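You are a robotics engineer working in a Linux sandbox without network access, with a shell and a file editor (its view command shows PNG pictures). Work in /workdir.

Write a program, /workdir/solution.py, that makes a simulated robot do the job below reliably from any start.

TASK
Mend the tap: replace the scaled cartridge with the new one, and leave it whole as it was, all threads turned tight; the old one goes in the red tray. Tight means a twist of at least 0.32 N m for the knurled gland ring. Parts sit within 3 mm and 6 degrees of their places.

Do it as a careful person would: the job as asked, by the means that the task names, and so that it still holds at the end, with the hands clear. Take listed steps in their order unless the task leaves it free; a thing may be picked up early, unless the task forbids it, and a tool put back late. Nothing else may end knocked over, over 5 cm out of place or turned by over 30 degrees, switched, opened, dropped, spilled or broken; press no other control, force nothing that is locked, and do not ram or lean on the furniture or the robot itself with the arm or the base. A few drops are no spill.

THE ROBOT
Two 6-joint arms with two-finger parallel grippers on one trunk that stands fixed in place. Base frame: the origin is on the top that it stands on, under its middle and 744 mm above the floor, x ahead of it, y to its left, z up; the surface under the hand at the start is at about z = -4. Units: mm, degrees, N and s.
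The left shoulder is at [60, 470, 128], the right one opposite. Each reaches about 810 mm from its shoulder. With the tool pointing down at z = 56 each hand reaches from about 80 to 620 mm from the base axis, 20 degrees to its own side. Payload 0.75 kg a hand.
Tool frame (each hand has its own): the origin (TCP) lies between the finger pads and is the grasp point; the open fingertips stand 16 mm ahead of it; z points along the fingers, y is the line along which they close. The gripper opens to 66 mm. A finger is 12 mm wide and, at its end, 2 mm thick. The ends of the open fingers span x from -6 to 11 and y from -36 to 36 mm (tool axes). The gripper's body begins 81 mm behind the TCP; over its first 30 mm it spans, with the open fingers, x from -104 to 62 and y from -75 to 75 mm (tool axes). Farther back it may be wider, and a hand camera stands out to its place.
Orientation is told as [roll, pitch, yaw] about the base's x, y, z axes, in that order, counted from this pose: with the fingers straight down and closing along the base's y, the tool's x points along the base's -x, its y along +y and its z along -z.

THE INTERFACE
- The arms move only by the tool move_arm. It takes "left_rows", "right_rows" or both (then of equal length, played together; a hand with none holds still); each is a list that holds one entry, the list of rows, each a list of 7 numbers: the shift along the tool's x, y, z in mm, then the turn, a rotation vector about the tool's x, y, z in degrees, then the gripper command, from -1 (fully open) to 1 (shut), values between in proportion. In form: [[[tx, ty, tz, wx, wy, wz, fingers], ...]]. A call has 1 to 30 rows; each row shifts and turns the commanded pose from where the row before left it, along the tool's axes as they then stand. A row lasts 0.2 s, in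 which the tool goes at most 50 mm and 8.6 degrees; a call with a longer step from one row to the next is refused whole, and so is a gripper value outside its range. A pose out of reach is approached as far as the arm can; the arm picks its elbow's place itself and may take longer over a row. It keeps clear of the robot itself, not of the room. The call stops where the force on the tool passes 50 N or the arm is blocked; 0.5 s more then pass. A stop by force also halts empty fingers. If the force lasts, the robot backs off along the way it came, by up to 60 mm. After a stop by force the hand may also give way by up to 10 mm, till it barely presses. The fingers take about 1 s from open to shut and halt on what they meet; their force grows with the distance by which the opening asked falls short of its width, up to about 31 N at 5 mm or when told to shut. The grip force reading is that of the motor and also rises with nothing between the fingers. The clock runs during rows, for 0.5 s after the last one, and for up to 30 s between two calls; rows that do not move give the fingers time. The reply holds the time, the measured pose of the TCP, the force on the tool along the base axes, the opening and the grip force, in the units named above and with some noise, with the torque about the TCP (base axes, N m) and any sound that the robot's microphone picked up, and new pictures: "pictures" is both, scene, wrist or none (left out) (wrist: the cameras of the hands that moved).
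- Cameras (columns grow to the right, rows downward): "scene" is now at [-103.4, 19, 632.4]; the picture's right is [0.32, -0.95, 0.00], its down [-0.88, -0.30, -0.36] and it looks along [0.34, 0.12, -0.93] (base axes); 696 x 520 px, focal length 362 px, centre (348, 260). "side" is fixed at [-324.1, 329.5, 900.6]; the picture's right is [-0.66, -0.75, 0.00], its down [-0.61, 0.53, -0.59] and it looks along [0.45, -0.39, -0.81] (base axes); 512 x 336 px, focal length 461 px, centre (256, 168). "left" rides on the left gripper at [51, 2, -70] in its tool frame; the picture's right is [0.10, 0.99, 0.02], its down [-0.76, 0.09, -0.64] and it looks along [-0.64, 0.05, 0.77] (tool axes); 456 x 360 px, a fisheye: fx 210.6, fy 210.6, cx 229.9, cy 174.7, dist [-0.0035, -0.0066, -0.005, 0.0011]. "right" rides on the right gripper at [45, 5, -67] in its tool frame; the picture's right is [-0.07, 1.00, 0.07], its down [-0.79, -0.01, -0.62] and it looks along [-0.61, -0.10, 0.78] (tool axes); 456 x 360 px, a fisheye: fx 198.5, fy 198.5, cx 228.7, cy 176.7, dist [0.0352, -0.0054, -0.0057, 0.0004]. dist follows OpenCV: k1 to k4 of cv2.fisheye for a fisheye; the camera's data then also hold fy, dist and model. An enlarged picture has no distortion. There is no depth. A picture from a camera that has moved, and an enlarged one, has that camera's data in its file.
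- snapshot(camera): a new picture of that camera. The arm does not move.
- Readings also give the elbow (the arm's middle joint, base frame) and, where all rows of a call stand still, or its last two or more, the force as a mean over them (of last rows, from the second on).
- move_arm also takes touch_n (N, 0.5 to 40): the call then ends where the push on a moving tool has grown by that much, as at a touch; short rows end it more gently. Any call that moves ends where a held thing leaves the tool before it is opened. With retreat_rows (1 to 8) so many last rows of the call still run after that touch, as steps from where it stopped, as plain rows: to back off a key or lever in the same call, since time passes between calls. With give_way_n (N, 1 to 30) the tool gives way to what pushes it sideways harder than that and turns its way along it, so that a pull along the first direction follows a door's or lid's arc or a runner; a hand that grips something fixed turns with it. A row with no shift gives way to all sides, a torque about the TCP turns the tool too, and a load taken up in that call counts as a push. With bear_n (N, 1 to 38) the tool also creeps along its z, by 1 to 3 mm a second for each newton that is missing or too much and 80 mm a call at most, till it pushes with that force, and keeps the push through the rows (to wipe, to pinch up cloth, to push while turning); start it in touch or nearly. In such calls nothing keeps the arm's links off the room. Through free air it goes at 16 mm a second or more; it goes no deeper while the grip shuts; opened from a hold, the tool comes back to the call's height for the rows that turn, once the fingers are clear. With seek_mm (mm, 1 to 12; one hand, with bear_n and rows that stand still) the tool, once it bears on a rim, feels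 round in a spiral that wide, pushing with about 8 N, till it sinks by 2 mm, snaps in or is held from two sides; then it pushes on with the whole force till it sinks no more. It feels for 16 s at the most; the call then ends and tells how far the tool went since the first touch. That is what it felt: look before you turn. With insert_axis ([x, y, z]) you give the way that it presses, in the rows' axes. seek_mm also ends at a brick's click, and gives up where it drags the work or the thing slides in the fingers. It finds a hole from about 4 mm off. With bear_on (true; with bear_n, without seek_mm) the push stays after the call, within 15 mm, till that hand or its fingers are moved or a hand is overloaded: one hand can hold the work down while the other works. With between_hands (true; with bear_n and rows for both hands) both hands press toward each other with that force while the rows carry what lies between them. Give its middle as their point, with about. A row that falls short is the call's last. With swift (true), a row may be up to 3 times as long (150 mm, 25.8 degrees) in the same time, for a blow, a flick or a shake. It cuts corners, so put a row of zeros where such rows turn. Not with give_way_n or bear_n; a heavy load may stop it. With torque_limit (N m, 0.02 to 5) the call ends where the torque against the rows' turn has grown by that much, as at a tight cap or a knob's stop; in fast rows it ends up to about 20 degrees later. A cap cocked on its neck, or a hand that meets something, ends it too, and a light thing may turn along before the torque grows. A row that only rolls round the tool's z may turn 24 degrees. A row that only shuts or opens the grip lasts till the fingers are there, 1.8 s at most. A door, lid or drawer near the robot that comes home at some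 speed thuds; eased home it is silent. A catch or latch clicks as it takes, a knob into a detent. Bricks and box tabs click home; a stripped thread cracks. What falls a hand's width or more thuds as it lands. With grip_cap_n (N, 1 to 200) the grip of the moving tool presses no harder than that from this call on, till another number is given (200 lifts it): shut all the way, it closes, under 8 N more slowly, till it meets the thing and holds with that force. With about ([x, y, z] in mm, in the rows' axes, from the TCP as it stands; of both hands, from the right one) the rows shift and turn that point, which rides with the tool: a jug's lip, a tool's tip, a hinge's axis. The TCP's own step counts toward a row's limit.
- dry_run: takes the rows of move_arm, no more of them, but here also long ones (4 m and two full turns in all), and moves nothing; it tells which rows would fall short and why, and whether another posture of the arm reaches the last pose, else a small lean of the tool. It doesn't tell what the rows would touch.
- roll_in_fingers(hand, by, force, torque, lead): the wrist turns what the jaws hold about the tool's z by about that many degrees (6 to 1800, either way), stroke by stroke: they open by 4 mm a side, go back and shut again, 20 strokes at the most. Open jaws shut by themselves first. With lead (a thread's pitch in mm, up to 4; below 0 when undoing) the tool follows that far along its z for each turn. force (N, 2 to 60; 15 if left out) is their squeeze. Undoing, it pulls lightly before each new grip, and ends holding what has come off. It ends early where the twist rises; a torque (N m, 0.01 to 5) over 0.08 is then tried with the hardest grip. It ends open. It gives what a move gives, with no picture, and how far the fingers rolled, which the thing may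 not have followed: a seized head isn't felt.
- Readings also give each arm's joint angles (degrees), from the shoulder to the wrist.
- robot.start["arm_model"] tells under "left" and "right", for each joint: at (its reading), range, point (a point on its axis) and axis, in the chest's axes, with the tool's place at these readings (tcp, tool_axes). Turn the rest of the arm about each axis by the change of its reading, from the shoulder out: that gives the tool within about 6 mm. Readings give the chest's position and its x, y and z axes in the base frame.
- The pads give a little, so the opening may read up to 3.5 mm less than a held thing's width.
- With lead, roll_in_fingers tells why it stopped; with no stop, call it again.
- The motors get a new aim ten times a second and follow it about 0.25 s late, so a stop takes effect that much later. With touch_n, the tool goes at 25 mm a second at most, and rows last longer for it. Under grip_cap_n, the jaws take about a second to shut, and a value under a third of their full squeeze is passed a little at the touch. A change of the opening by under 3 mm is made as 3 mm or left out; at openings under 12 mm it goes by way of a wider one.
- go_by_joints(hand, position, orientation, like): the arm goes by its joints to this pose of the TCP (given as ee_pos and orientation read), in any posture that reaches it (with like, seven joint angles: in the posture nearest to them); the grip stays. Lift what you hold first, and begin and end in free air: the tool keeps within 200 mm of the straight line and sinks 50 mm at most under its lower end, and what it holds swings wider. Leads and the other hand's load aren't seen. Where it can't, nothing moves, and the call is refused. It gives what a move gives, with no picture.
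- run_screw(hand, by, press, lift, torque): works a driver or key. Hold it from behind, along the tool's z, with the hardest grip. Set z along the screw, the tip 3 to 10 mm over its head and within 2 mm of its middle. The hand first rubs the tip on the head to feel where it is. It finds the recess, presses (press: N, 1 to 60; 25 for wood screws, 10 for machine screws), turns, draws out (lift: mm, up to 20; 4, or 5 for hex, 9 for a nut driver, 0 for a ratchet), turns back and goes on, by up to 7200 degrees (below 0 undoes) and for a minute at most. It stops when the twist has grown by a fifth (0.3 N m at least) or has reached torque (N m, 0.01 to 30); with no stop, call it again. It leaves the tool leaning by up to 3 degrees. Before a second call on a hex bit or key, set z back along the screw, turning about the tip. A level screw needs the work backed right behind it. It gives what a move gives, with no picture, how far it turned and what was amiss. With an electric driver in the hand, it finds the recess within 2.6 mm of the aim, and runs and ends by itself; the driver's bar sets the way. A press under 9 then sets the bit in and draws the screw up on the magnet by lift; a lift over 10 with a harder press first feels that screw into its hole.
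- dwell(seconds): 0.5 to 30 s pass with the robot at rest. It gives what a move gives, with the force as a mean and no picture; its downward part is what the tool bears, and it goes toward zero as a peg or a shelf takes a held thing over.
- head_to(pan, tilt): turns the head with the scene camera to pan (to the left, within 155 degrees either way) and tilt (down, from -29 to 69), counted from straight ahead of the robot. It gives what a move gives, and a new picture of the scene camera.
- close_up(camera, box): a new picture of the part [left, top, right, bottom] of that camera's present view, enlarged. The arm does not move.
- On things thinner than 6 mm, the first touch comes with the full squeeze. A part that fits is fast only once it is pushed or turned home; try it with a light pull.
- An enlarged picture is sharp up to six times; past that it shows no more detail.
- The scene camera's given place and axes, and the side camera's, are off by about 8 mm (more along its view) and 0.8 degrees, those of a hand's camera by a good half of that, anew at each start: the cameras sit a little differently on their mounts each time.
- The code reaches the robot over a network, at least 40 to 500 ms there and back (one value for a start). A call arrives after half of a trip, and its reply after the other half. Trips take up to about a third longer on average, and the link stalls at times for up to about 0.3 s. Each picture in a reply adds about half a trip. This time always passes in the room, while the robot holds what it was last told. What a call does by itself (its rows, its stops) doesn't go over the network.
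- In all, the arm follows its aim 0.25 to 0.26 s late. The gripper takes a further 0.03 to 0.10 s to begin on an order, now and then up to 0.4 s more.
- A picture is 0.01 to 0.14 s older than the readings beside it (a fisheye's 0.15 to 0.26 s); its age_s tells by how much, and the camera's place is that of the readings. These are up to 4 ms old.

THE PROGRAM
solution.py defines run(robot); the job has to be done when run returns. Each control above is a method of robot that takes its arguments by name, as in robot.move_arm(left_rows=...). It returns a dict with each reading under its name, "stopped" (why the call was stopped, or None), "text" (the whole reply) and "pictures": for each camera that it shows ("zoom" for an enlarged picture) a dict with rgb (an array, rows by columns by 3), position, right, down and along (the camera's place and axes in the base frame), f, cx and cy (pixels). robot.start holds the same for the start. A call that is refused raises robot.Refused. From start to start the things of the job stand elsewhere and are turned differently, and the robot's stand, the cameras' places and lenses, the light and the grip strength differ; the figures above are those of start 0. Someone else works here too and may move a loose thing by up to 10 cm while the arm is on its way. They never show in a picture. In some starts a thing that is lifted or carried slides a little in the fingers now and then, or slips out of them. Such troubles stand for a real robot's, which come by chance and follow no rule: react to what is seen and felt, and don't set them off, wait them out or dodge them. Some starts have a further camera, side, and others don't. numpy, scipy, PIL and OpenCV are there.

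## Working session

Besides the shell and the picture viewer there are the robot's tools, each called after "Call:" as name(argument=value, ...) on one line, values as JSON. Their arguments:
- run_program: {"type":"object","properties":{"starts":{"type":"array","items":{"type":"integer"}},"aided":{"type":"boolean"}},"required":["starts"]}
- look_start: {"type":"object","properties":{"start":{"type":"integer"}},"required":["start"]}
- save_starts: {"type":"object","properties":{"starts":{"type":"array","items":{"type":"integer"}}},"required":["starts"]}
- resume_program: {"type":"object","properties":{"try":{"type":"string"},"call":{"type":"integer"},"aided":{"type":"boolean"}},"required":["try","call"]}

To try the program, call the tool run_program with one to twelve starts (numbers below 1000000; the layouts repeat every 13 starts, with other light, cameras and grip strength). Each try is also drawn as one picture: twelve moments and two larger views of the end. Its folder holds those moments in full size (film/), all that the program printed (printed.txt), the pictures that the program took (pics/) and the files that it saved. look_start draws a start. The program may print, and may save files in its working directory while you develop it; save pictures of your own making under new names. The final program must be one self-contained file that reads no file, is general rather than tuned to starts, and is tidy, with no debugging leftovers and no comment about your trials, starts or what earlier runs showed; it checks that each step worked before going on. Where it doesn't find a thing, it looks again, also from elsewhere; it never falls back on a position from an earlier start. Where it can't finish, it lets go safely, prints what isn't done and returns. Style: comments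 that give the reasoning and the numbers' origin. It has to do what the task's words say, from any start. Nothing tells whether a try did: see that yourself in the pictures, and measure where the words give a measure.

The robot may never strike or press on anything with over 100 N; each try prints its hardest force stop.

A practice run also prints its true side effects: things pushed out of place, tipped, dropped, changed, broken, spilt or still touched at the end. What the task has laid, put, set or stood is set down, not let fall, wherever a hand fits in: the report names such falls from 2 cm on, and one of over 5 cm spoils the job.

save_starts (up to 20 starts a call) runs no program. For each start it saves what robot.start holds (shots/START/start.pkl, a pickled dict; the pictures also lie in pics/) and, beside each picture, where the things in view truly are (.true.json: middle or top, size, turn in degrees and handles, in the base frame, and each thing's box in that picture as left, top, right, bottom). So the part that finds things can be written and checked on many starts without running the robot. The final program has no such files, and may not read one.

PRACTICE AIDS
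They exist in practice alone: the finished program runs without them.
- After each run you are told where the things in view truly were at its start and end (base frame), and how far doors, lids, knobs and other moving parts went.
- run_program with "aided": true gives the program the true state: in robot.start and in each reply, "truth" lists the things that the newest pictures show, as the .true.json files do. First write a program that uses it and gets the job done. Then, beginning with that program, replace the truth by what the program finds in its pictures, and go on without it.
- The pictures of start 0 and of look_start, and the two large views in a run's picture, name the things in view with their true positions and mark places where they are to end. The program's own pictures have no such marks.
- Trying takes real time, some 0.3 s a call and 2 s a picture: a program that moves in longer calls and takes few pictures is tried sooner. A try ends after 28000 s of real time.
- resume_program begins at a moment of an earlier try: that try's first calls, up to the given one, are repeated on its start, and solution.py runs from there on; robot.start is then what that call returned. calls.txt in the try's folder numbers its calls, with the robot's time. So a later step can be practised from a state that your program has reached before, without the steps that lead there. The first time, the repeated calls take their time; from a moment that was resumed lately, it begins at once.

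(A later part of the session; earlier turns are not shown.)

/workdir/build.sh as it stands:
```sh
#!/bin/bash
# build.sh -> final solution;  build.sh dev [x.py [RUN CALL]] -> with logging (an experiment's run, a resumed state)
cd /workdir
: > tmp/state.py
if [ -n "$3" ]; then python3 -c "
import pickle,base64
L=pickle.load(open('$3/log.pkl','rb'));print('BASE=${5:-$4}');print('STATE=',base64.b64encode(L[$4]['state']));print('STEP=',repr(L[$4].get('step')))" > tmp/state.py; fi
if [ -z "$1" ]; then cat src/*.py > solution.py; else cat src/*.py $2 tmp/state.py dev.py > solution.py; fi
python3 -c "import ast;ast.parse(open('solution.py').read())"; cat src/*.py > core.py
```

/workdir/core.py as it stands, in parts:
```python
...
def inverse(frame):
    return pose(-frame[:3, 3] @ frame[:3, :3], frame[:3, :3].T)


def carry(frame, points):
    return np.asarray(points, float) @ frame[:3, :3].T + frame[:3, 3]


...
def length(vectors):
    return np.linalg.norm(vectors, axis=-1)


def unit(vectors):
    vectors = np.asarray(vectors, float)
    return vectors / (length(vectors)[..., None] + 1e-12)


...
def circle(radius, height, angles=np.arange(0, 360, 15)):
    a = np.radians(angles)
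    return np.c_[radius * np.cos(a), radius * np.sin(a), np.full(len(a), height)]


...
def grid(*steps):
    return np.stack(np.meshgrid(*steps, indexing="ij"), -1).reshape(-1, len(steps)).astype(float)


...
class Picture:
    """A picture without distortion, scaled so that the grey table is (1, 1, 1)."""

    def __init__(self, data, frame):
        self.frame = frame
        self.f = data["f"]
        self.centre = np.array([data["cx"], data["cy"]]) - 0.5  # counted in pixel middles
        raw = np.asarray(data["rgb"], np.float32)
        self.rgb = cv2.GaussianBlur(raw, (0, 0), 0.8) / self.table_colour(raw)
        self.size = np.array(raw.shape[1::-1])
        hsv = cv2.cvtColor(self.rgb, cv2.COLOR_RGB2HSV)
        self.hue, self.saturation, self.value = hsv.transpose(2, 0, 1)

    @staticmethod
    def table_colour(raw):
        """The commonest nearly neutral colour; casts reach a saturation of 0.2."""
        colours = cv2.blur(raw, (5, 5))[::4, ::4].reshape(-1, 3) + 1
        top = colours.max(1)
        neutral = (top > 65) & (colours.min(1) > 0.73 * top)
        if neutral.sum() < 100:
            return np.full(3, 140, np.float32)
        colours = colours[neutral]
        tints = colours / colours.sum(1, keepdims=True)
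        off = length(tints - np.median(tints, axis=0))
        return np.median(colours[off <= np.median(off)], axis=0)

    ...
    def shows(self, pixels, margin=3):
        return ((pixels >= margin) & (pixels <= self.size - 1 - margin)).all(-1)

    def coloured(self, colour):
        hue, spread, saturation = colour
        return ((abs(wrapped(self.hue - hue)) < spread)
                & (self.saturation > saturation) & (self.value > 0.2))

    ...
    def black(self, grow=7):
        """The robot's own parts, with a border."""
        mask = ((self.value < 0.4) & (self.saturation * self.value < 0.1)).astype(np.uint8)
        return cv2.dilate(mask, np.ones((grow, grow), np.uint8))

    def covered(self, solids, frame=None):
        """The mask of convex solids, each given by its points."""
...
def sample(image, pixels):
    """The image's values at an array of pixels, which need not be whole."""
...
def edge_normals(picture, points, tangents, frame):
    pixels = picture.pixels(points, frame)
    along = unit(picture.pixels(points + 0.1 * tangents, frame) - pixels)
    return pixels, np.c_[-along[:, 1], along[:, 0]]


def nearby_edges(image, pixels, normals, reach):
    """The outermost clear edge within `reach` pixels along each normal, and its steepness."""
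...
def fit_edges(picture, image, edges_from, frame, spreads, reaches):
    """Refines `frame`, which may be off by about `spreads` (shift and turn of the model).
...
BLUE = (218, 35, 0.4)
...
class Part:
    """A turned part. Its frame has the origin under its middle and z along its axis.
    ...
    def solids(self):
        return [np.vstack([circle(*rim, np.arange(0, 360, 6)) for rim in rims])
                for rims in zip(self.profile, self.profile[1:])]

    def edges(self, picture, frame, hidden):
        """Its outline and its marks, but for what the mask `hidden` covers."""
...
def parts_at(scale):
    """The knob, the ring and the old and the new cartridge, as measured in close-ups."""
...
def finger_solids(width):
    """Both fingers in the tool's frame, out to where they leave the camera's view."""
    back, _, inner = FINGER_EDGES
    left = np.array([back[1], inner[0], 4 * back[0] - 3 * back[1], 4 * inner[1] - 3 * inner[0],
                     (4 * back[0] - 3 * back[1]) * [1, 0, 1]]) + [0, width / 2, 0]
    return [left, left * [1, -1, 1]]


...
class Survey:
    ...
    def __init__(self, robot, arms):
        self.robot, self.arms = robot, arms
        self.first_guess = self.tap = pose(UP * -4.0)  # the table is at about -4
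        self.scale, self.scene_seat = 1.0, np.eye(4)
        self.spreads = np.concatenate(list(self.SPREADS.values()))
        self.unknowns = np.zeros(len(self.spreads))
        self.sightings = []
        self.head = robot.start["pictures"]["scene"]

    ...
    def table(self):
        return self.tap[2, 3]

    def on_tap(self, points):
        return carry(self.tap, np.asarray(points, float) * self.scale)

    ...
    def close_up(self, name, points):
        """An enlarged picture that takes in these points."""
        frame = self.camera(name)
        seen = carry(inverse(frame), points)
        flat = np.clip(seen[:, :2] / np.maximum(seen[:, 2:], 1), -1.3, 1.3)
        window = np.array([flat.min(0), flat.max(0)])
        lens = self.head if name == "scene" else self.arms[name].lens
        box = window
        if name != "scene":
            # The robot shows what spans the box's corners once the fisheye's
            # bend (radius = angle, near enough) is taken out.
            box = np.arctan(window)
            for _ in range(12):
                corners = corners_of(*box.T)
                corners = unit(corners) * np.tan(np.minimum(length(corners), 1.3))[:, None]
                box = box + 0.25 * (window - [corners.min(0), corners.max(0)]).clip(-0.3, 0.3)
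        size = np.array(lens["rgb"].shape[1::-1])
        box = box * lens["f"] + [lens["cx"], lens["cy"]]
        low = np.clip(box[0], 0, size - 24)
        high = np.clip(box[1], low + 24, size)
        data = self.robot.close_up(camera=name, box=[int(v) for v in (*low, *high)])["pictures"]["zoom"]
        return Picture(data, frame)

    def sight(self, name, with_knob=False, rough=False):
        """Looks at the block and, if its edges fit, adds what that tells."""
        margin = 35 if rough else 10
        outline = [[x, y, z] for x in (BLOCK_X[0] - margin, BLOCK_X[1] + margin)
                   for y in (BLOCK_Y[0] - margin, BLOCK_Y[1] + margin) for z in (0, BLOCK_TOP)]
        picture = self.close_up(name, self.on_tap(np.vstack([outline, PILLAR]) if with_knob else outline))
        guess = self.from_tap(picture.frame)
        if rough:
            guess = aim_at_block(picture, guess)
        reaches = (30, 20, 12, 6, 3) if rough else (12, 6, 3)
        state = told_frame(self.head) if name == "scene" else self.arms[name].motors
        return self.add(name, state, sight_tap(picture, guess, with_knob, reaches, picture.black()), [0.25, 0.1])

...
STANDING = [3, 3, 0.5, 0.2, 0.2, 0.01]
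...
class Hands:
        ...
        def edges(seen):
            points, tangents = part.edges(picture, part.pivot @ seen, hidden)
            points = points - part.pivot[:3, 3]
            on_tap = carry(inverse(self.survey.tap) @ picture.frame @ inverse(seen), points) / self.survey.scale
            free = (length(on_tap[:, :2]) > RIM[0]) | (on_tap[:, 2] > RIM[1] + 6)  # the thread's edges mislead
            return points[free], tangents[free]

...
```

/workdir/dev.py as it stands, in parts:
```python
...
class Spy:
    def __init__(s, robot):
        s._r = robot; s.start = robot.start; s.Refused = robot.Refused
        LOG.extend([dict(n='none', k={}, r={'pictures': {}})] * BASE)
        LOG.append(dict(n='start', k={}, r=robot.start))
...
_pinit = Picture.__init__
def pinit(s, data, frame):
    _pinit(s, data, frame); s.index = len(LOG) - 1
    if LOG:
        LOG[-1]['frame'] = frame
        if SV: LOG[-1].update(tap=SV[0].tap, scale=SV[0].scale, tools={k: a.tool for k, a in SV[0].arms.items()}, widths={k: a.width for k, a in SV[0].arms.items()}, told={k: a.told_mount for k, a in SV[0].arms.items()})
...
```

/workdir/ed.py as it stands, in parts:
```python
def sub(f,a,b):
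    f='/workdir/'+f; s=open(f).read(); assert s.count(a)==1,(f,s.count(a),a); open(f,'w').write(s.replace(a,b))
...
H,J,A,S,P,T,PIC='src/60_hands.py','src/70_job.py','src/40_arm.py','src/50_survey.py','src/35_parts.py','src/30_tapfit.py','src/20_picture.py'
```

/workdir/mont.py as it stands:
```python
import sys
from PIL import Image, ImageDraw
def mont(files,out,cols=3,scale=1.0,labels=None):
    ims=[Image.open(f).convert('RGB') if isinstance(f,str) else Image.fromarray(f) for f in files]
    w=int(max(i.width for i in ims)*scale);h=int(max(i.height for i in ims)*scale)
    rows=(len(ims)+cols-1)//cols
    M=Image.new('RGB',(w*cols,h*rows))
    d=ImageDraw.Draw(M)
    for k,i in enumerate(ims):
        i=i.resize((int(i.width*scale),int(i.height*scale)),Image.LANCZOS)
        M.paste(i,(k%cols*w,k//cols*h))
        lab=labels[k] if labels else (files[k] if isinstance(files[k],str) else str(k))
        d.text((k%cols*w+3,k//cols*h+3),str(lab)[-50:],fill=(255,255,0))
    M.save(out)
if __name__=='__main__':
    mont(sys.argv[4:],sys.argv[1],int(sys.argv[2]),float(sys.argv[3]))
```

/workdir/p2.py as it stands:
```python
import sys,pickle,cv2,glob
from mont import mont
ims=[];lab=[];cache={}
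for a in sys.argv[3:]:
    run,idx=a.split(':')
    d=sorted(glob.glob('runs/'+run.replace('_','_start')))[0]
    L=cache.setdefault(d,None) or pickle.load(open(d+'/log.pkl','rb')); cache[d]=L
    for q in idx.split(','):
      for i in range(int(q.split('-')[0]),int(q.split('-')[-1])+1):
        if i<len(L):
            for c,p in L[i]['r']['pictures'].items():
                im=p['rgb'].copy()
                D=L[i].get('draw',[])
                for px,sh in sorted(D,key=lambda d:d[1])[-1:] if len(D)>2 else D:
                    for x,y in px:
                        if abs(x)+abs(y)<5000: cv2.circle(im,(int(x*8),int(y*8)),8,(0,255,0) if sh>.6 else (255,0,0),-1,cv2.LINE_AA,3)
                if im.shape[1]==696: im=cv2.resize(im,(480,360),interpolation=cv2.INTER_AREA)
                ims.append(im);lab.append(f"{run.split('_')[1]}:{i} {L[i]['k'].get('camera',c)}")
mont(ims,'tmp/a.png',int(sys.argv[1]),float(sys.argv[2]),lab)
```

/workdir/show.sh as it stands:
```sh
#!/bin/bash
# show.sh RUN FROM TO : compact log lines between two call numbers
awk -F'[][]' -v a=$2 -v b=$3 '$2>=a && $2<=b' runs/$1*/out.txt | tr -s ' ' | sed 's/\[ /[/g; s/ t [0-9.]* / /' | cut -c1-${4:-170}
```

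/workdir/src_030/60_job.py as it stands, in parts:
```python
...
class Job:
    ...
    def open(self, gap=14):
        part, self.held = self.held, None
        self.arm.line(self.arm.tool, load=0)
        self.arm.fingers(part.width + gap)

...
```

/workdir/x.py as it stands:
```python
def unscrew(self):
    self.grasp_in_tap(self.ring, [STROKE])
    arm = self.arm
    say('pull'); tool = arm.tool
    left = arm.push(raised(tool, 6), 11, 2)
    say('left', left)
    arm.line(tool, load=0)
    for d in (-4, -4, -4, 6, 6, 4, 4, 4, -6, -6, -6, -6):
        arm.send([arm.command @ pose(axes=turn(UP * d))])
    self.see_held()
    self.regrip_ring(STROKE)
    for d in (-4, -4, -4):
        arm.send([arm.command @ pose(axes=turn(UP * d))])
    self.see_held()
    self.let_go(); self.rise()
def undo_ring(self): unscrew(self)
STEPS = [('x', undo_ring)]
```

```bash
cd /workdir && cat ed.py && python3 - <<'E'
from ed import *
sub(PIC,'''    def __init__(self, data, frame):
        self.frame = frame
        self.f = data["f"]
        self.centre = np.array([data["cx"], data["cy"]]) - 0.5  # counted in pixel middles
        raw = np.asarray(data["rgb"], np.float32)
        self.rgb = cv2.GaussianBlur(raw, (0, 0), 0.8) / self.table_colour(raw)
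        self.size = np.array(raw.shape[1::-1])
''','''    def __init__(self, data, frame, cast=1.0):
        self.frame = frame
        self.f = data["f"]
        self.centre = np.array([data["cx"], data["cy"]]) - 0.5  # counted in pixel middles
        self.raw = np.float32(data["rgb"] / cast)
        self.rgb = cv2.GaussianBlur(self.raw, (0, 0), 0.8) / self.table_colour()
        self.size = np.array(self.raw.shape[1::-1])
''')
sub(PIC,'''    @staticmethod
    def table_colour(raw):
        """The commonest nearly neutral colour; casts reach a saturation of 0.2."""
        colours = cv2.blur(raw, (5, 5))[::4, ::4].reshape(-1, 3) + 1
''','''    def table_colour(self):
        """The commonest nearly neutral colour; the wood has about twice this saturation."""
        colours = cv2.blur(self.raw, (5, 5))[::4, ::4].reshape(-1, 3) + 1
''')
sub(S,'''        self.sightings = []
        self.head =''','''        self.sightings, self.casts = [], {}
        self.head =''')
sub(S,'''        return Picture(data, frame)
''','''        return Picture(data, frame, self.casts.get(name, 1.0))

    def find_cast(self, name):
        """Finds the colour cast of a camera's close-ups: most of the ground round the tap is the grey table."""
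        ground = self.on_tap(grid(*[np.arange(-170, 171, 5)] * 2, [0]))
        picture = self.close_up(name, ground)
        pixels = picture.pixels(ground)
        colours = sample(picture.raw, pixels[picture.shows(pixels) & (sample(picture.black(), pixels) == 0)])
        tint = np.median(unit(colours), axis=0)
        self.casts[name] = tint / tint.mean()
''')
sub(S,'''        margin = 35 if rough else 10
''','''        if name not in self.casts:
            self.find_cast(name)
        margin = 35 if rough else 10
''')
sub(S,'''        self.sightings = []
        for pan in''','''        self.sightings, self.casts = [], {}
        for pan in''')
E
sed -i 's/^def pinit(s, data, frame):/def pinit(s, data, frame, cast=1.0):/; s/    _pinit(s, data, frame); s.index/    _pinit(s, data, frame, cast); s.index/; s/        LOG\[-1\]\[.frame.\] = frame$/        LOG[-1].update(frame=frame, cast=cast)/' dev.py; grep -n "cast" dev.py; cat off.py; ./show.sh 086_start3013 455 540 200 | grep -v "^\[[0-9]*\] [lr] " | head -80
```

```text
def sub(f,a,b):
    f='/workdir/'+f; s=open(f).read(); assert s.count(a)==1,(f,s.count(a),a); open(f,'w').write(s.replace(a,b))
def cut(f,a,b,new):
    f='/workdir/'+f; s=open(f).read(); i=s.index(a); j=s.index(b,i); open(f,'w').write(s[:i]+new+s[j:])
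H,J,A,S,P,T,PIC='src/60_hands.py','src/70_job.py','src/40_arm.py','src/50_survey.py','src/35_parts.py','src/30_tapfit.py','src/20_picture.py'
65:def pinit(s, data, frame, cast=1.0):
66:    _pinit(s, data, frame, cast); s.index = len(LOG) - 1
68:        LOG[-1].update(frame=frame, cast=cast)
import glob,pickle,sys,types,numpy as np,core
from core import *
np.set_printoptions(precision=2,suppress=True,linewidth=200)
C={}
def trial(spec,change=None):
    run,i=spec.split(':');d=glob.glob('runs/'+run.replace('_','_start'))[0]
    if d not in C: C[d]=pickle.load(open(d+'/log.pkl','rb'))
    e=C[d][int(i)];name,f0,f1=e['see'][:3];cam=e['k']['camera']
    part=[p for p in parts_at(e['scale']) if p.name==name][0]
    if change: change(part)
    h=Hands.__new__(Hands);pic=Picture(e['r']['pictures']['zoom'],e['frame'])
    h.survey=types.SimpleNamespace(close_up=lambda *a:pic,tap=e['tap'],scale=e['scale'])
    sd=e['see'][5];h.arm=types.SimpleNamespace(side=sd,tool=e['tools'][sd],width=e['widths'][sd])
    c=carry(f1,UP*part.height/2);c[2]=e['tap'][2,3]
    out=[];f=Hands.fit
    def fit(*a,**k):
        o=f(h,*a,**k);out.append(round(float(o[1]),2));return o
    h.fit=fit
    try: h.see_loose(part,12,cam,part.rests_at(c))
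    except Trouble: return spec,out,'FAIL'
    return spec,out,'tilt %d dir %d'%(np.degrees(np.arccos(np.clip(part.frame[2,2],-1,1))),bearing(part.frame[:3,2])*part.lies),carry(part.frame,UP*part.height/2).round(1)
if __name__=='__main__':
    for s in sys.argv[1:]:
        for i in s.split(':')[1].split(','): print(*trial(s.split(':')[0]+':'+i))
[461] mouth facing 0.89 sharp 0.38 False
[461] mouth facing -0.88 sharp 0.53 True
[461] SEE loose ring share 0.24 moved [12.66 -6.6 0.8 ] [-0.52 -0.32] centre [122.6 -248.5 6.8] tilt 0.6 ([129.0, -250.0, 3.0], 180)
[462] mouth facing 0.89 sharp 0.22 False
[462] SEE loose ring share 0.22 moved [10.5 -3.57 2.1 ] [-0.81 -0.81] centre [120.4 -245.5 8.1] tilt 1.1 ([129.0, -250.0, 3.0], 180)
[463] mouth facing 0.88 sharp 0.62 True
[463] mouth facing -0.88 sharp 0.86 False
[463] SEE loose ring share 0.78 moved [-1.69 -5.73 -0.52] [0.06 0.06] centre [126.2 -252.1 6.5] tilt 179.9 ([129.0, -250.0, 3.0], 180)
[467] mouth facing 1.0 sharp 0.93 True
[467] mouth facing -1.0 sharp 0.93 False
[467] SEE loose ring share 0.9 moved [-0.37 -0.11 1.96] [0. -0.] centre [126.6 -252.3 4. ] tilt 180.0 ([129.0, -250.0, 3.0], 180)
[472] mouth facing -1.0 sharp 0.88 False
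[472] SEE loose ring share 0.88 moved [-0.31 -0.53 2.73] [0.01 0.01] centre [126.7 -251.6 3.3] tilt 180.0 ([129.0, -250.0, 3.0], 180)
[474] mouth facing -1.0 sharp 0.94 False
[474] SEE loose ring share 0.97 moved [-0.19 -0.28 3.03] [0. 0.01] centre [126.7 -251.3 3. ] tilt 180.0 ([129.0, -250.0, 3.0], 180)
[477] mouth facing -1.0 sharp 0.95 False
[477] SEE loose ring share 0.97 moved [-0.17 -0.01 2.14] [-0.02 0.02] centre [126.5 -251.2 3.8] tilt 180.0 ([129.0, -250.0, 3.0], 180)
[480] mouth facing -1.0 sharp 0.93 False
[480] SEE held ring share 0.95 moved [0.16 -0.13 2.21] [0. 0.] centre [126.5 -250. 14.5] tilt 179.6 ([129.0, -249.0, 14.0], 180)
[483] TROUBLE stopped in row 7 (right hand): the held thing left the tool; the commanded pose is now the measured one ['f', 'screw_ring', 'bring', 'stand_up']
[483] TRUTH scaled:[120, 224, 30] y113 t0 blue:[24, -189, 7] y-65 t0 knurled:[215, -295, 3] y-49 t180 new:[139, -105, 94] y-58 t0
[485] ===== screw_ring
[490] mouth facing 0.83 sharp 0.32 False
[490] mouth facing -0.82 sharp 0.55 True
[490] SEE loose ring share 0.24 moved [6.78 -16.69 -0.08] [-0.17 -0.59] centre [208. -291.9 5.9] tilt 0.6 ([215.0, -295.0, 3.0], 180)
[491] mouth facing 0.84 sharp 0.23 False
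[491] SEE loose ring share 0.3 moved [3.06 -13.66 1.55] [-0.5 -0.7] centre [204.2 -288.8 7.5] tilt 0.9 ([215.0, -295.0, 3.0], 180)
[492] mouth facing 0.82 sharp 0.51 False
[492] mouth facing -0.82 sharp 0.78 False
[492] SEE loose ring share 0.7 moved [0.82 0.09 -0.53] [0.07 0.09] centre [214.1 -297.8 5.5] tilt 0.1 ([215.0, -295.0, 3.0], 180)
[498] mouth facing 0.95 sharp 0.84 True
[498] SEE loose ring share 0.0 moved [0. 0. 0.] [0. 0.] centre [214.1 -297.8 6. ] tilt 0.0 ([215.0, -295.0, 3.0], 180)
[498] TROUBLE the gland ring is not where it was ['f', 'screw_ring', 'bring', 'fetch']
[498] TRUTH scaled:[120, 224, 30] y113 t0 blue:[24, -189, 7] y-65 t0 knurled:[215, -295, 3] y-49 t180 new:[139, -105, 94] y-58 t0
[499] ===== screw_ring
[504] mouth facing 0.82 sharp 0.52 False
[504] mouth facing -0.82 sharp 0.79 False
[504] SEE loose ring share 0.69 moved [0.07 0.09 -0.7 ] [0.16 0.08] centre [214.2 -297.7 5.3] tilt 0.2 ([215.0, -295.0, 3.0], 180)
[510] mouth facing 0.95 sharp 0.85 True
[510] SEE loose ring share 0.0 moved [0. 0. 0.] [0. 0.] centre [214.2 -297.7 6. ] tilt 0.0 ([215.0, -295.0, 3.0], 180)
[510] TROUBLE the gland ring is not where it was ['f', 'screw_ring', 'bring', 'fetch']
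[510] TRUTH scaled:[120, 224, 30] y113 t0 blue:[24, -189, 7] y-65 t0 knurled:[215, -295, 3] y-49 t180 new:[139, -105, 94] y-58 t0
[511] ===== screw_ring
[516] mouth facing 0.82 sharp 0.52 False
[516] mouth facing -0.82 sharp 0.79 False
[516] SEE loose ring share 0.69 moved [0.02 -0.01 -0.75] [0.15 0.09] centre [214.2 -297.7 5.2] tilt 0.2 ([215.0, -295.0, 3.0], 180)
[522] mouth facing 0.95 sharp 0.84 True
[522] SEE loose ring share 0.0 moved [0. 0. 0.] [0. 0.] centre [214.2 -297.7 6. ] tilt 0.0 ([215.0, -295.0, 3.0], 180)
[522] TROUBLE the gland ring is not where it was ['f', 'screw_ring', 'bring', 'fetch']
[522] TRUTH scaled:[120, 224, 30] y113 t0 blue:[24, -189, 7] y-65 t0 knurled:[215, -295, 3] y-49 t180 new:[139, -105, 94] y-58 t0
[523] ===== screw_ring
[528] mouth facing 0.82 sharp 0.52 False
[528] mouth facing -0.82 sharp 0.79 False
[528] SEE loose ring share 0.69 moved [-0.01 0.03 -0.73] [0.16 0.08] centre [214.2 -297.7 5.3] tilt 0.2 ([215.0, -295.0, 3.0], 180)
[534] mouth facing 0.95 sharp 0.85 True
[534] SEE loose ring share 0.0 moved [0. 0. 0.] [0. 0.] centre [214.2 -297.7 6. ] tilt 0.0 ([215.0, -295.0, 3.0], 180)
[534] TROUBLE the gland ring is not where it was ['f', 'screw_ring', 'bring', 'fetch']
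[534] TRUTH scaled:[120, 224, 30] y113 t0 blue:[24, -189, 7] y-65 t0 knurled:[215, -295, 3] y-49 t180 new:[139, -105, 94] y-58 t0
[535] ===== withdraw
[538] TRUTH scaled:[120, 224, 30] y113 t0 blue:[24, -189, 7] y-65 t0 knurled:[215, -295, 3] y-49 t180 new:[139, -105, 94] y-58 t0
[538] survey [135.05 -106.52 -1.84] 97.87 [3.79 8.2 -1.06 0.26 -0.97 -0.59] [5.14 -5.2 2.62 0.41 0.57 0.43] [0.76 -0.73 0.08 -2.97 0.57 0.93] [0.65 0.68 0.89 0.26 -0.15 -0.11] [0.84 -0.13 -0.09 -1.84 
[538] cpu 24.87
```

```bash
cd /workdir && for s in "3003 585 640" "3004 1030 1080" "3007 750 800" "3014 735 790"; do set -- $s; echo "#### $1"; ./show.sh 086_start$1 $2 $3 170 | grep -v "^\[[0-9]*\] [lr] " | grep -v "mouth facing" | grep -v TRUTH | head -22; done
```

```text
#### 3003
[592] SEE loose knob share 0.2 moved [1.44 -2.29 -0.33] [-0.09 -0.04] centre [107.5 -200.1 12.9] tilt 179.9 ([100.0, -200.0, 16.0], 90)
[593] SEE loose knob share 0.2 moved [2.14 0.68 -0.37] [-0.12 -0.02] centre [107.4 -199. 13.2] tilt 179.9 ([100.0, -200.0, 16.0], 90)
[594] SEE loose knob share 0.0 moved [0. 0. 0.] [0. 0.] centre [274.6 -130.7 12.9] tilt 0.0 ([100.0, -200.0, 16.0], 90)
[595] SEE loose knob share 0.16 moved [-11.51 9.98 0.15] [-0.08 0.11] centre [327.6 -283.6 13. ] tilt 0.1 ([100.0, -200.0, 16.0], 90)
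[596] SEE loose knob share 0.12 moved [-6.24 -1.74 0.28] [-0.11 -0.13] centre [305. -416.4 13.1] tilt 0.2 ([100.0, -200.0, 16.0], 90)
[601] SEE loose knob share 0.91 moved [-0.32 -4.11 -2.26] [-5.91 -0.54] centre [105.9 -199.9 21.3] tilt 86.5 ([100.0, -200.0, 16.0], 90)
[605] SEE loose knob share 0.61 moved [-0.77 -1.24 -0.05] [-6.34 2.94] centre [105.8 -199.7 21.1] tilt 89.9 ([100.0, -200.0, 16.0], 90)
[610] SEE loose knob share 0.0 moved [0. 0. 0.] [0. 0.] centre [105.8 -199.7 21. ] tilt 87.0 ([100.0, -200.0, 16.0], 90)
[610] TROUBLE the knob is not where it was ['f', 'push_knob', 'bring', 'stand_up']
[611] ===== push_knob
[616] SEE loose knob share 0.18 moved [-1.92 -1.03 -0.23] [-0.05 -0.14] centre [107.8 -200.8 12.8] tilt 179.9 ([100.0, -200.0, 16.0], 90)
[617] SEE loose knob share 0.19 moved [2.22 0.8 -0.45] [-0.11 -0.01] centre [107.3 -198.9 13.3] tilt 179.9 ([100.0, -200.0, 16.0], 90)
[618] SEE loose knob share 0.0 moved [0. 0. 0.] [0. 0.] centre [274.6 -130.8 12.9] tilt 0.0 ([100.0, -200.0, 16.0], 90)
[619] SEE loose knob share 0.16 moved [-11.23 9.62 0.1 ] [-0.08 0.12] centre [327.7 -283.6 13. ] tilt 0.1 ([100.0, -200.0, 16.0], 90)
[620] SEE loose knob share 0.14 moved [-6.17 -1.48 0.27] [-0.13 -0.15] centre [305. -416.4 13.1] tilt 0.2 ([100.0, -200.0, 16.0], 90)
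[625] SEE loose knob share 0.87 moved [-0.31 -1.69 0.32] [-5.83 -0.49] centre [105.9 -200.2 21.4] tilt 86.5 ([100.0, -200.0, 16.0], 90)
[629] SEE loose knob share 0.62 moved [-1.09 -0.61 -0.37] [-6.42 3.03] centre [105.7 -199.3 21.4] tilt 90.0 ([100.0, -200.0, 16.0], 90)
[634] SEE loose knob share 0.56 moved [-0.91 0.96 0.48] [-0.21 2.69] centre [106.3 -198.4 21.3] tilt 89.7 ([100.0, -200.0, 16.0], 90)
[636] SEE loose knob share 0.0 moved [0. 0. 0.] [0. 0.] centre [106.3 -198.4 21. ] tilt 87.0 ([100.0, -200.0, 16.0], 90)
[636] TROUBLE the knob is not where it was ['f', 'push_knob', 'bring', 'stand_up']
[637] ===== push_knob
#### 3004
[1046] SEE loose knob share 0.17 moved [-3.19 -5.8 -0.25] [-0.04 0.03] centre [38.1 -241.9 7.7] tilt 179.9 ([27.0, -242.0, 11.0], 84)
[1047] SEE loose knob share 0.14 moved [-7.77 0.26 -0.07] [-0.07 -0.05] centre [38.3 -242. 7.8] tilt 179.9 ([27.0, -242.0, 11.0], 84)
[1052] SEE loose knob share 0.72 moved [1.42 -8.52 -3.1 ] [-6.22 -6.12] centre [31.7 -243.3 15.3] tilt 80.8 ([27.0, -242.0, 11.0], 84)
[1056] SEE loose knob share 0.74 moved [0.86 1.01 -0.7 ] [-6.59 -4.18] centre [30.9 -240.9 15.6] tilt 82.9 ([27.0, -242.0, 11.0], 84)
[1062] SEE loose knob share 0.0 moved [0. 0. 0.] [0. 0.] centre [30.9 -240.9 15.6] tilt 87.0 ([27.0, -242.0, 11.0], 84)
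[1062] TROUBLE the knob is not where it was ['f', 'push_knob', 'bring', 'stand_up']
[1063] ===== push_knob
[1068] SEE loose knob share 0.15 moved [-7.4 -1.05 -0.18] [-0.06 -0.02] centre [38.3 -242. 7.6] tilt 179.9 ([27.0, -242.0, 11.0], 84)
[1069] SEE loose knob share 0.17 moved [-7.72 0.2 -0.05] [-0.05 -0.05] centre [38.3 -242. 7.8] tilt 179.9 ([27.0, -242.0, 11.0], 84)
[1074] SEE loose knob share 0.75 moved [1.43 -3.98 0.6 ] [-6.48 -5.94] centre [31.4 -243.6 15.4] tilt 81.0 ([27.0, -242.0, 11.0], 84)
[1078] SEE loose knob share 0.71 moved [1.08 1.14 -0.2 ] [-6.69 -4.06] centre [31.1 -241. 15.4] tilt 82.9 ([27.0, -242.0, 11.0], 84)
#### 3007
[762] SEE loose knob share 0.12 moved [1.73 7.06 -0.08] [-0.02 0.04] centre [45.2 -225. 1.1] tilt 180.0 ([43.0, -224.0, 10.0], 84)
[763] SEE loose knob share 0.13 moved [1.16 0.3 -0.09] [-0.02 0.07] centre [45. -224.6 1.4] tilt 179.9 ([43.0, -224.0, 10.0], 84)
[764] SEE loose knob share 0.11 moved [1.58 -14.22 0.3 ] [0.01 -0.01] centre [325.8 -360.4 1.6] tilt 0.0 ([43.0, -224.0, 10.0], 84)
[765] SEE loose knob share 0.27 moved [6. -0.09 0.12] [-0.24 0.01] centre [299.4 -46.9 1.4] tilt 0.2 ([43.0, -224.0, 10.0], 84)
[770] SEE loose knob share 0.63 moved [0.54 8.17 -0.13] [-1.94 -8.16] centre [46.6 -223.5 10.5] tilt 78.8 ([43.0, -224.0, 10.0], 84)
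[774] SEE loose knob share 0.59 moved [-0.17 -0.23 -3.86] [-2.49 -3.37] centre [42.7 -223.2 10. ] tilt 83.6 ([43.0, -224.0, 10.0], 84)
[779] SEE loose knob share 0.0 moved [0. 0. 0.] [0. 0.] centre [42.7 -223.2 9.3] tilt 87.0 ([43.0, -224.0, 10.0], 84)
[779] TROUBLE the knob is not where it was ['f', 'push_knob', 'bring', 'stand_up']
[780] ===== push_knob
[785] SEE loose knob share 0.16 moved [-11.71 -1.43 -0.01] [-0.07 -0.1 ] centre [54.4 -224.6 1. ] tilt 179.9 ([43.0, -224.0, 10.0], 84)
[786] SEE loose knob share 0.13 moved [1.26 0.31 -0.11] [-0.01 0.09] centre [45. -224.6 1.4] tilt 179.9 ([43.0, -224.0, 10.0], 84)
[787] SEE loose knob share 0.26 moved [6.11 -0.06 0.09] [-0.23 0.01] centre [299.5 -46.9 1.4] tilt 0.2 ([43.0, -224.0, 10.0], 84)
[788] SEE loose knob share 0.16 moved [-3.56 -8.61 0.14] [-0.16 0.05] centre [320.5 -354.4 1.4] tilt 0.2 ([43.0, -224.0, 10.0], 84)
[793] SEE loose knob share 0.62 moved [0.94 -1.02 4.03] [-1.87 -8.29] centre [46.5 -223.8 10.3] tilt 78.7 ([43.0, -224.0, 10.0], 84)
[797] SEE loose knob share 0.64 moved [-0.02 0.17 -3.46] [-2.61 -3.1 ] centre [43. -223. 9.8] tilt 83.9 ([43.0, -224.0, 10.0], 84)
#### 3014
[736] SEE held knob share 0.84 moved [-0.03 0.02 0.11] [0. -0.] centre [95.7 -254.6 42.5] tilt 98.0 ([93.0, -255.0, 41.0], 98)
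[752] SEE loose knob share 0.21 moved [5.16 1.6 -0.01] [-0.08 -0.04] centre [89.8 -254.2 12.4] tilt 179.9 ([87.0, -250.0, 18.0], 84)
[753] SEE loose knob share 0.21 moved [-1.2 0.08 -0.22] [-0.1 0. ] centre [89.5 -253.7 12.9] tilt 179.9 ([87.0, -250.0, 18.0], 84)
[754] SEE loose knob share 0.22 moved [7.66 -1.78 -0.06] [-0.23 0.1 ] centre [339.5 -153.8 12.6] tilt 0.2 ([87.0, -250.0, 18.0], 84)
[759] SEE loose knob share 0.59 moved [1.03 -0.27 -5.2 ] [-6.32 -6.89] centre [90. -253.4 20.9] tilt 80.1 ([87.0, -250.0, 18.0], 84)
[763] SEE loose knob share 0.27 moved [3.45 0.61 -0.77] [-0.1 -0.02] centre [86.6 -252.7 13.1] tilt 179.9 ([87.0, -250.0, 18.0], 84)
[763] TROUBLE the knob is not where it was ['f', 'push_knob', 'bring', 'stand_up']
[763] ===== push_knob
[768] SEE loose knob share 0.22 moved [0.31 -0.56 -0.07] [-0.08 -0.01] centre [89.7 -253.9 12.4] tilt 179.9 ([87.0, -250.0, 18.0], 84)
[769] SEE loose knob share 0.17 moved [-1.44 -0.36 0.05] [-0.04 -0.01] centre [89.7 -254.2 12.6] tilt 180.0 ([87.0, -250.0, 18.0], 84)
[770] SEE loose knob share 0.23 moved [7.53 -1.88 -0.07] [-0.24 0.12] centre [339.4 -153.8 12.6] tilt 0.3 ([87.0, -250.0, 18.0], 84)
[775] SEE loose knob share 0.71 moved [1.25 -1.41 0.06] [-6.54 -6.69] centre [89.9 -253.4 20.9] tilt 80.3 ([87.0, -250.0, 18.0], 84)
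[779] SEE loose knob share 0.26 moved [3.26 0.6 -0.76] [-0.12 -0.03] centre [86.6 -252.7 13.1] tilt 179.9 ([87.0, -250.0, 18.0], 84)
[779] TROUBLE the knob is not where it was ['f', 'push_knob', 'bring', 'stand_up']
[779] ===== push_knob
[784] SEE loose knob share 0.2 moved [0.2 -0.56 -0.13] [-0.1 -0.01] centre [89.7 -253.9 12.5] tilt 179.9 ([87.0, -250.0, 18.0], 84)
[785] SEE loose knob share 0.16 moved [-1.25 -0.08 -0.13] [-0.09 -0.02] centre [89.5 -253.9 12.8] tilt 179.9 ([87.0, -250.0, 18.0], 84)
[786] SEE loose knob share 0.23 moved [7.61 -1.88 -0.09] [-0.24 0.12] centre [339.5 -153.8 12.6] tilt 0.3 ([87.0, -250.0, 18.0], 84)
```

```bash
cd /workdir && python3 p2.py 4 0.55 086_3003:592,605,610,636 086_3004:1046,1056,1062 086_3007:774,779 086_3014:752,759,763; cat off2.py
```

```text
from off import *
import core
_fe=core.fit_edges;G=[]
def fe(pic,im,edges,frame,*a):
    o=_fe(pic,im,edges,frame,*a)
    if o[2]: 
        F=pic.frame@inverse(o[0]);G.append((round(float(sharpness_along(pic,edges(o[0]),o[0])),2),round(float(o[2]),2),int(np.degrees(np.arccos(np.clip(F[2,2],-1,1)))),int(bearing(F[:3,2]))))
    return o
core.fit_edges=fe
for fr in (0.2,3):
  core.LYING[4]=fr
  for seams in (1,0):
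    print('freedom',fr,'seams',seams)
    for s in sys.argv[1:]:
        for i in s.split(':')[1].split(','):
            def ch(p):
                if not seams and p.colour: p.seams=[]
            G.clear();o=trial(s.split(':')[0]+':'+i,ch);G.sort(reverse=True)
            print(*o[:3],G[0],next((g for g in G if abs(wrapped(g[3]-G[0][3]))>90),None))
```

View /workdir/tmp/a.png

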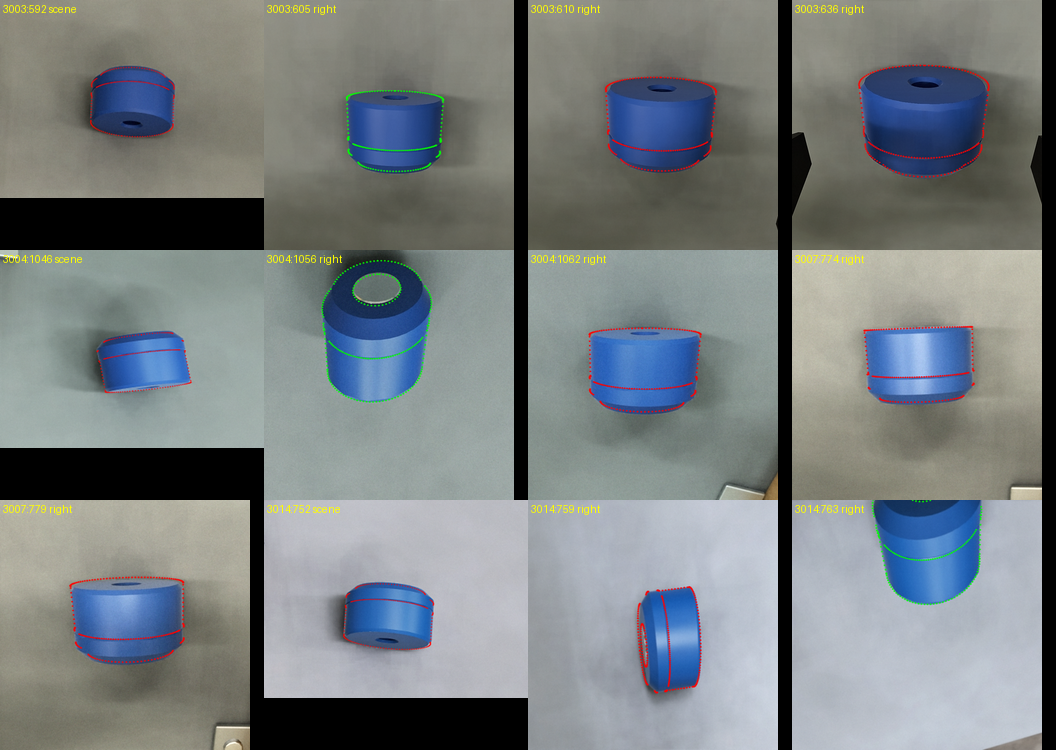

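```bash
cd /workdir && ./build.sh && cat > tune5.py <<'E'
import glob,pickle,numpy as np
from core import *
from scipy.optimize import minimize
np.set_printoptions(precision=2,suppress=True,linewidth=200)
items=[]
for run,ids in (('086_start3003',(592,601,605,610,636)),('086_start3004',(1046,1052,1056,1062)),('086_start3007',(762,770,774,779)),('086_start3014',(752,759))):
    L=pickle.load(open('runs/'+run+'/log.pkl','rb'))
    last=None
    for i in sorted(ids,key=lambda i:L[i]['see'][3]<.45 and abs(L[i]['see'][2][2,2])>.5):
        e=L[i];f=e['see'][2]
        if abs(f[2,2])>.5: f=last
        last=f
        items.append([Picture(e['r']['pictures']['zoom'],e['frame']),f,e['scale'],run[-4:]+':%d'%i])
    n=0
    for i,e in enumerate(L[:200]):
        if 'see' in e and 'knob' in e['see'][0] and e['see'][3]>.5 and e['see'][4]==STANDING and n<3: n+=1;items.append([Picture(e['r']['pictures']['zoom'],e['frame']),e['see'][2],e['scale'],'s%d'%i])
    for i,e in enumerate(L):
        if 'see' in e and 'knob' in e['see'][0] and e['see'][3]>.5 and e['see'][4]==STANDING and e['see'][2][2,2]>.9 and n<3: n+=1;items.append([Picture(e['r']['pictures']['zoom'],e['frame']),e['see'][2],e['scale'],'s%d'%i])
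def knob(p,scale):
    return Part("the knob",BLUE,scale,profile=[(p[0],p[1]),(p[2],p[3]),(p[2],15),(20,15),(20,19.7),(p[4],p[5]),(8.4,p[6])],marks=[(8.5,p[7])],seams=[],seat=116.5,hold=(19.5,2),tilt=87,mouth=5.5)
p=np.array([18.5,0,19.7,1.2,16.1,23.8,24.3,23.8])
def fits(p):
    out=[]
    for it in items:
        pic,f,sc,n=it;k=knob(p,sc);hid=pic.black()*0
        ed=lambda s:k.edges(pic,s,hid)
        s,_,sh=fit_edges(pic,pic.rgb,ed,inverse(f)@pic.frame,[3,3,3,6,6,.01],(10,7,5,3))
        it[1]=pic.frame@inverse(s);out.append(sh)
    return np.array(out)
def cost(p):
    c=0
    for pic,f,sc,n in items:
        k=knob(p,sc);s=inverse(f)@pic.frame;px,no=edge_normals(pic,*k.edges(pic,s,pic.black()*0),s)
        fo,st=nearby_edges(pic.rgb,px,no,6);d=((fo-px)*no).sum(1)*length(s[:3,3])/pic.f
        c+=np.log1p((d[pic.shows(px)]/.15)**2).mean()
    return c/len(items)
print([i[3] for i in items])
print('old',fits([19.7,0,19.7,.01,16.1,23.8,24.3,23.8]))
for r in range(6):
    sh=fits(p)
    for j in range(len(p)):
        ds=np.array([0,-.3,.3,-.1,.1]);p[j]+=ds[np.argmin([cost(p+np.eye(len(p))[j]*d) for d in ds])]
    print(p,round(cost(p),3),sh.mean())
print(sh)
E
time python3 tune5.py
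```

```text
['3003:601', '3003:605', '3003:610', '3003:636', '3003:592', 's466', 's471', 's473', '3004:1052', '3004:1056', '3004:1062', '3004:1046', 's915', 's920', 's922', '3007:770', '3007:774', '3007:779', '3007:762', 's632', 's637', 's639', '3014:759', '3014:752', 's629', 's634', 's636']
old [0.8  0.78 0.73 0.65 0.43 0.78 0.9  0.85 0.71 0.67 0.68 0.6  0.58 0.96 0.9  0.59 0.6  0.45 0.43 0.74 0.96 0.85 0.69 0.32 0.68 0.89 0.85]
[18.8  0.  19.7  1.5 16.1 23.8 24.4 23.9] 0.991 0.715982687382756
[18.8  0.  19.7  1.5 16.2 23.8 24.4 23.9] 0.977 0.7259006565630687
[18.8  0.  19.7  1.5 16.2 23.8 24.4 24. ] 0.973 0.7240761815555276
[18.8  0.  19.7  1.6 16.2 23.8 24.4 24. ] 0.968 0.7276154340793002
[18.9  0.  19.7  1.6 16.2 23.8 24.4 24. ] 0.973 0.7204094600974779
[18.9  0.  19.7  1.3 16.2 23.8 24.4 24. ] 0.987 0.7213364294033449
[0.73 0.77 0.86 0.79 0.46 0.73 0.87 0.85 0.55 0.68 0.73 0.68 0.73 0.96 0.88 0.5  0.66 0.55 0.64 0.74 0.95 0.86 0.49 0.55 0.59 0.85 0.82]
real	0m19.275s
user	0m18.634s
sys	0m0.535s
```

```bash
cd /workdir && cat >> tune5.py <<'E'
from mont import mont
ims=[]
for pic,f,sc,n in [items[i] for i in (1,3,4,10,11,16)]:
    k=knob(p,sc);s=inverse(f)@pic.frame;im=cv2.resize((pic.rgb*150).clip(0,255).astype(np.uint8),None,fx=2,fy=2);px=pic.pixels(k.edges(pic,s,pic.black()*0)[0],s)*2+.5
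    for x,y in px: cv2.circle(im,(int(x*8),int(y*8)),8,(255,255,0),-1,cv2.LINE_AA,3)
    c=((px.min(0)+px.max(0))/2).astype(int);ims.append(cv2.getRectSubPix(im,(560,440),tuple(map(float,c))))
mont(ims,'tmp/a.png',3,.8,['']*6)
E
python3 tune5.py >/dev/null
```

```text
(no output)
```

View /workdir/tmp/a.png

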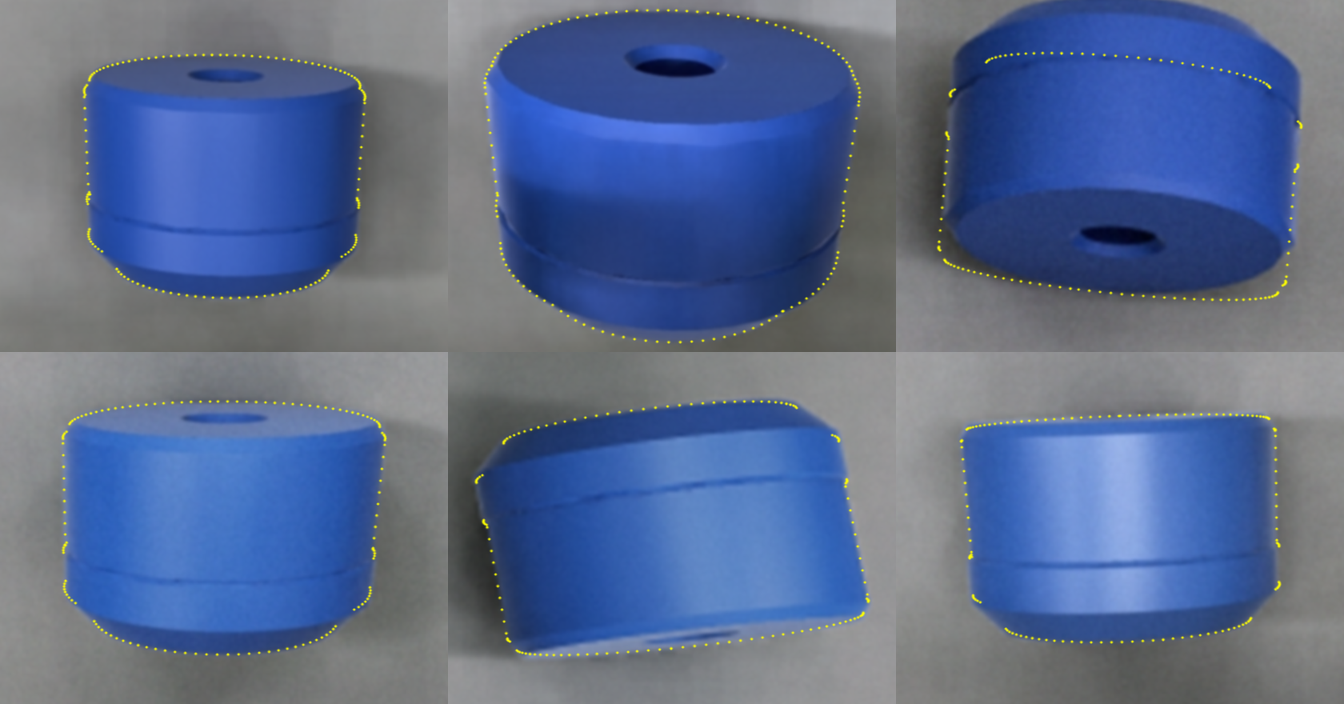

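```bash
cd /workdir && cat > blue.py <<'E'
import glob,pickle,numpy as np
from core import *
from multiprocessing import Pool
def one(d):
    L=pickle.load(open(d,'rb'));o=[]
    for i,e in enumerate(L):
        if 'see' in e and 'knob' in e['see'][0] and e['see'][3]>.45:
            pic=Picture(e['r']['pictures']['zoom'],e['frame']);k=parts_at(e['scale'])[0];sd=e['see'][5]
            m=pic.covered([carry(e['see'][2],s) for s in k.solids()])>pic.covered([carry(e['tools'][sd],s) for s in finger_solids(e['widths'][sd])])*(e['k']['camera']!='scene')
            if m.any(): o.append((round(float(pic.coloured(BLUE)[m].mean()),2),d[5:-8],i,round(float(e['see'][3]),2)))
    return o
if __name__=='__main__':
    O=sorted(sum(Pool(4).map(one,glob.glob('runs/0[5-8]*/log.pkl')),[]));print(len(O),O[:12],O[len(O)//2])
E
time python3 blue.py; ./show.sh 086_start3011 330 420 170 | grep -v "^\[[0-9]*\] [lr] " | grep -v "mouth facing" | tail -40
```

```text
1476 [(0.65, '052_start178', 54, 0.85), (0.65, '053_start178', 416, 0.8), (0.65, '053_start178', 418, 0.84), (0.65, '067_start511208', 52, 0.85), (0.65, '067_start511208', 427, 0.82), (0.65, '071_start511208', 525, 0.84), (0.66, '053_start178', 54, 0.85), (0.66, '067_start511208', 425, 0.86), (0.66, '071_start511208', 523, 0.92), (0.67, '051_start165', 437, 0.83), (0.67, '053_start191', 54, 0.85), (0.67, '054_start191', 473, 0.76)] (0.79, '061_start47203', 421, 0.87)
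[342] TRUTH scaled:[78, 203, 28] y-57 t0 blue:[60, -250, 5] y-71 t0 knurled:[-8, -145, 1] y-98 t0 new:[118, -127, 92] y-88 t1
[342] ===== screw_ring
[347] SEE loose ring share 0.52 moved [-2.98 0.86 -0.3 ] [0.15 0.27] centre [-10.9 -147.2 5.1] tilt 0.3 ([-8.0, -145.0, 1.0], 0)
[352] SEE loose ring share 0.56 moved [-3.55 -2.04 -3.57] [0.02 0.04] centre [-6.9 -147. 1.8] tilt 0.0 ([-8.0, -145.0, 1.0], 0)
[354] SEE loose ring share 0.52 moved [0.48 -0.53 -2.73] [-0.04 -0.06] centre [-7. -146.3 2.6] tilt 0.1 ([-8.0, -145.0, 1.0], 0)
[357] SEE loose ring share 0.37 moved [0.06 1.4 -0.62] [0.46 0.12] centre [-7.7 -147.4 4.8] tilt 0.5 ([-8.0, -145.0, 1.0], 0)
[358] SEE loose ring share 0.88 moved [0.23 1.29 0.39] [-0.05 -0.03] centre [-7.8 -147.3 5.8] tilt 0.1 ([-8.0, -145.0, 1.0], 0)
[361] SEE held ring share 0.61 moved [-1.57 -0.23 -1.38] [-0.24 5.86] centre [-5.7 -148.2 9.7] tilt 6.6 ([-7.0, -146.0, 7.0], 1)
[387] SEE loose ring share 0.11 moved [1.39 11.75 -0.01] [0.02 -0.27] centre [-6.6 -136.3 49.5] tilt 0.3 ([-11.0, -147.0, 16.0], 90)
[388] SEE loose ring share 0.09 moved [-6.37 -11.97 0.14] [-0.01 -0.13] centre [68.3 -21.1 5.4] tilt 0.1 ([-11.0, -147.0, 16.0], 90)
[389] SEE loose ring share 0.19 moved [-14.58 0.68 0.1 ] [-0.1 0.06] centre [312.7 -197.2 5.4] tilt 0.1 ([-11.0, -147.0, 16.0], 90)
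[390] SEE loose ring share 0.1 moved [-10.92 -5.16 0.18] [-0.04 0.06] centre [-173.3 304.6 5.4] tilt 0.1 ([-11.0, -147.0, 16.0], 90)
[395] SEE loose ring share 0.09 moved [15.1 7.81 -0.04] [0.03 -0.02] centre [7.1 -140.2 49.5] tilt 0.0 ([-11.0, -147.0, 16.0], 90)
[396] SEE loose ring share 0.0 moved [0. 0. 0.] [0. 0.] centre [122.2 -358.2 5.3] tilt 0.0 ([-11.0, -147.0, 16.0], 90)
[397] SEE loose ring share 0.18 moved [-14.16 3.18 0.14] [0.03 -0.04] centre [313.6 -175.4 5.4] tilt 0.1 ([-11.0, -147.0, 16.0], 90)
[398] SEE loose ring share 0.17 moved [-13.47 3.99 -0.26] [-0.05 0.04] centre [282.7 -297.2 5. ] tilt 0.1 ([-11.0, -147.0, 16.0], 90)
[399] SEE loose ring share 0.0 moved [0. 0. 0.] [0. 0.] centre [338.1 -128. 5.3] tilt 0.0 ([-11.0, -147.0, 16.0], 90)
[403] SEE loose ring share 0.09 moved [11.61 -5.47 0.07] [0.04 -0.05] centre [3.6 -153.5 49.6] tilt 0.1 ([-11.0, -147.0, 16.0], 90)
[404] SEE loose ring share 0.18 moved [-6.98 11.2 -0.04] [-0.14 -0. ] centre [-1.9 -35.7 5.2] tilt 0.1 ([-11.0, -147.0, 16.0], 90)
[405] SEE loose ring share 0.0 moved [0. 0. 0.] [0. 0.] centre [-124.6 -173.6 5.3] tilt 0.0 ([-11.0, -147.0, 16.0], 90)
[406] SEE loose ring share 0.0 moved [0. 0. 0.] [0. 0.] centre [-150.8 -127.4 5.3] tilt 0.0 ([-11.0, -147.0, 16.0], 90)
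[407] SEE loose ring share 0.14 moved [10.89 -7.81 0.37] [-0.13 -0.1 ] centre [9.9 16. 5.6] tilt 0.2 ([-11.0, -147.0, 16.0], 90)
[415] SEE loose ring share 0.0 moved [0. 0. 0.] [0. 0.] centre [-8. -148. 49.5] tilt 0.0 ([-11.0, -147.0, 16.0], 90)
[416] SEE loose ring share 0.0 moved [0. 0. 0.] [0. 0.] centre [22.1 50.1 5.3] tilt 0.0 ([-11.0, -147.0, 16.0], 90)
[417] SEE loose ring share 0.08 moved [9.37 -3.45 0.06] [0.01 0. ] centre [145.9 218.8 5.3] tilt 0.0 ([-11.0, -147.0, 16.0], 90)
real	0m12.984s
user	0m21.172s
sys	0m3.222s
```

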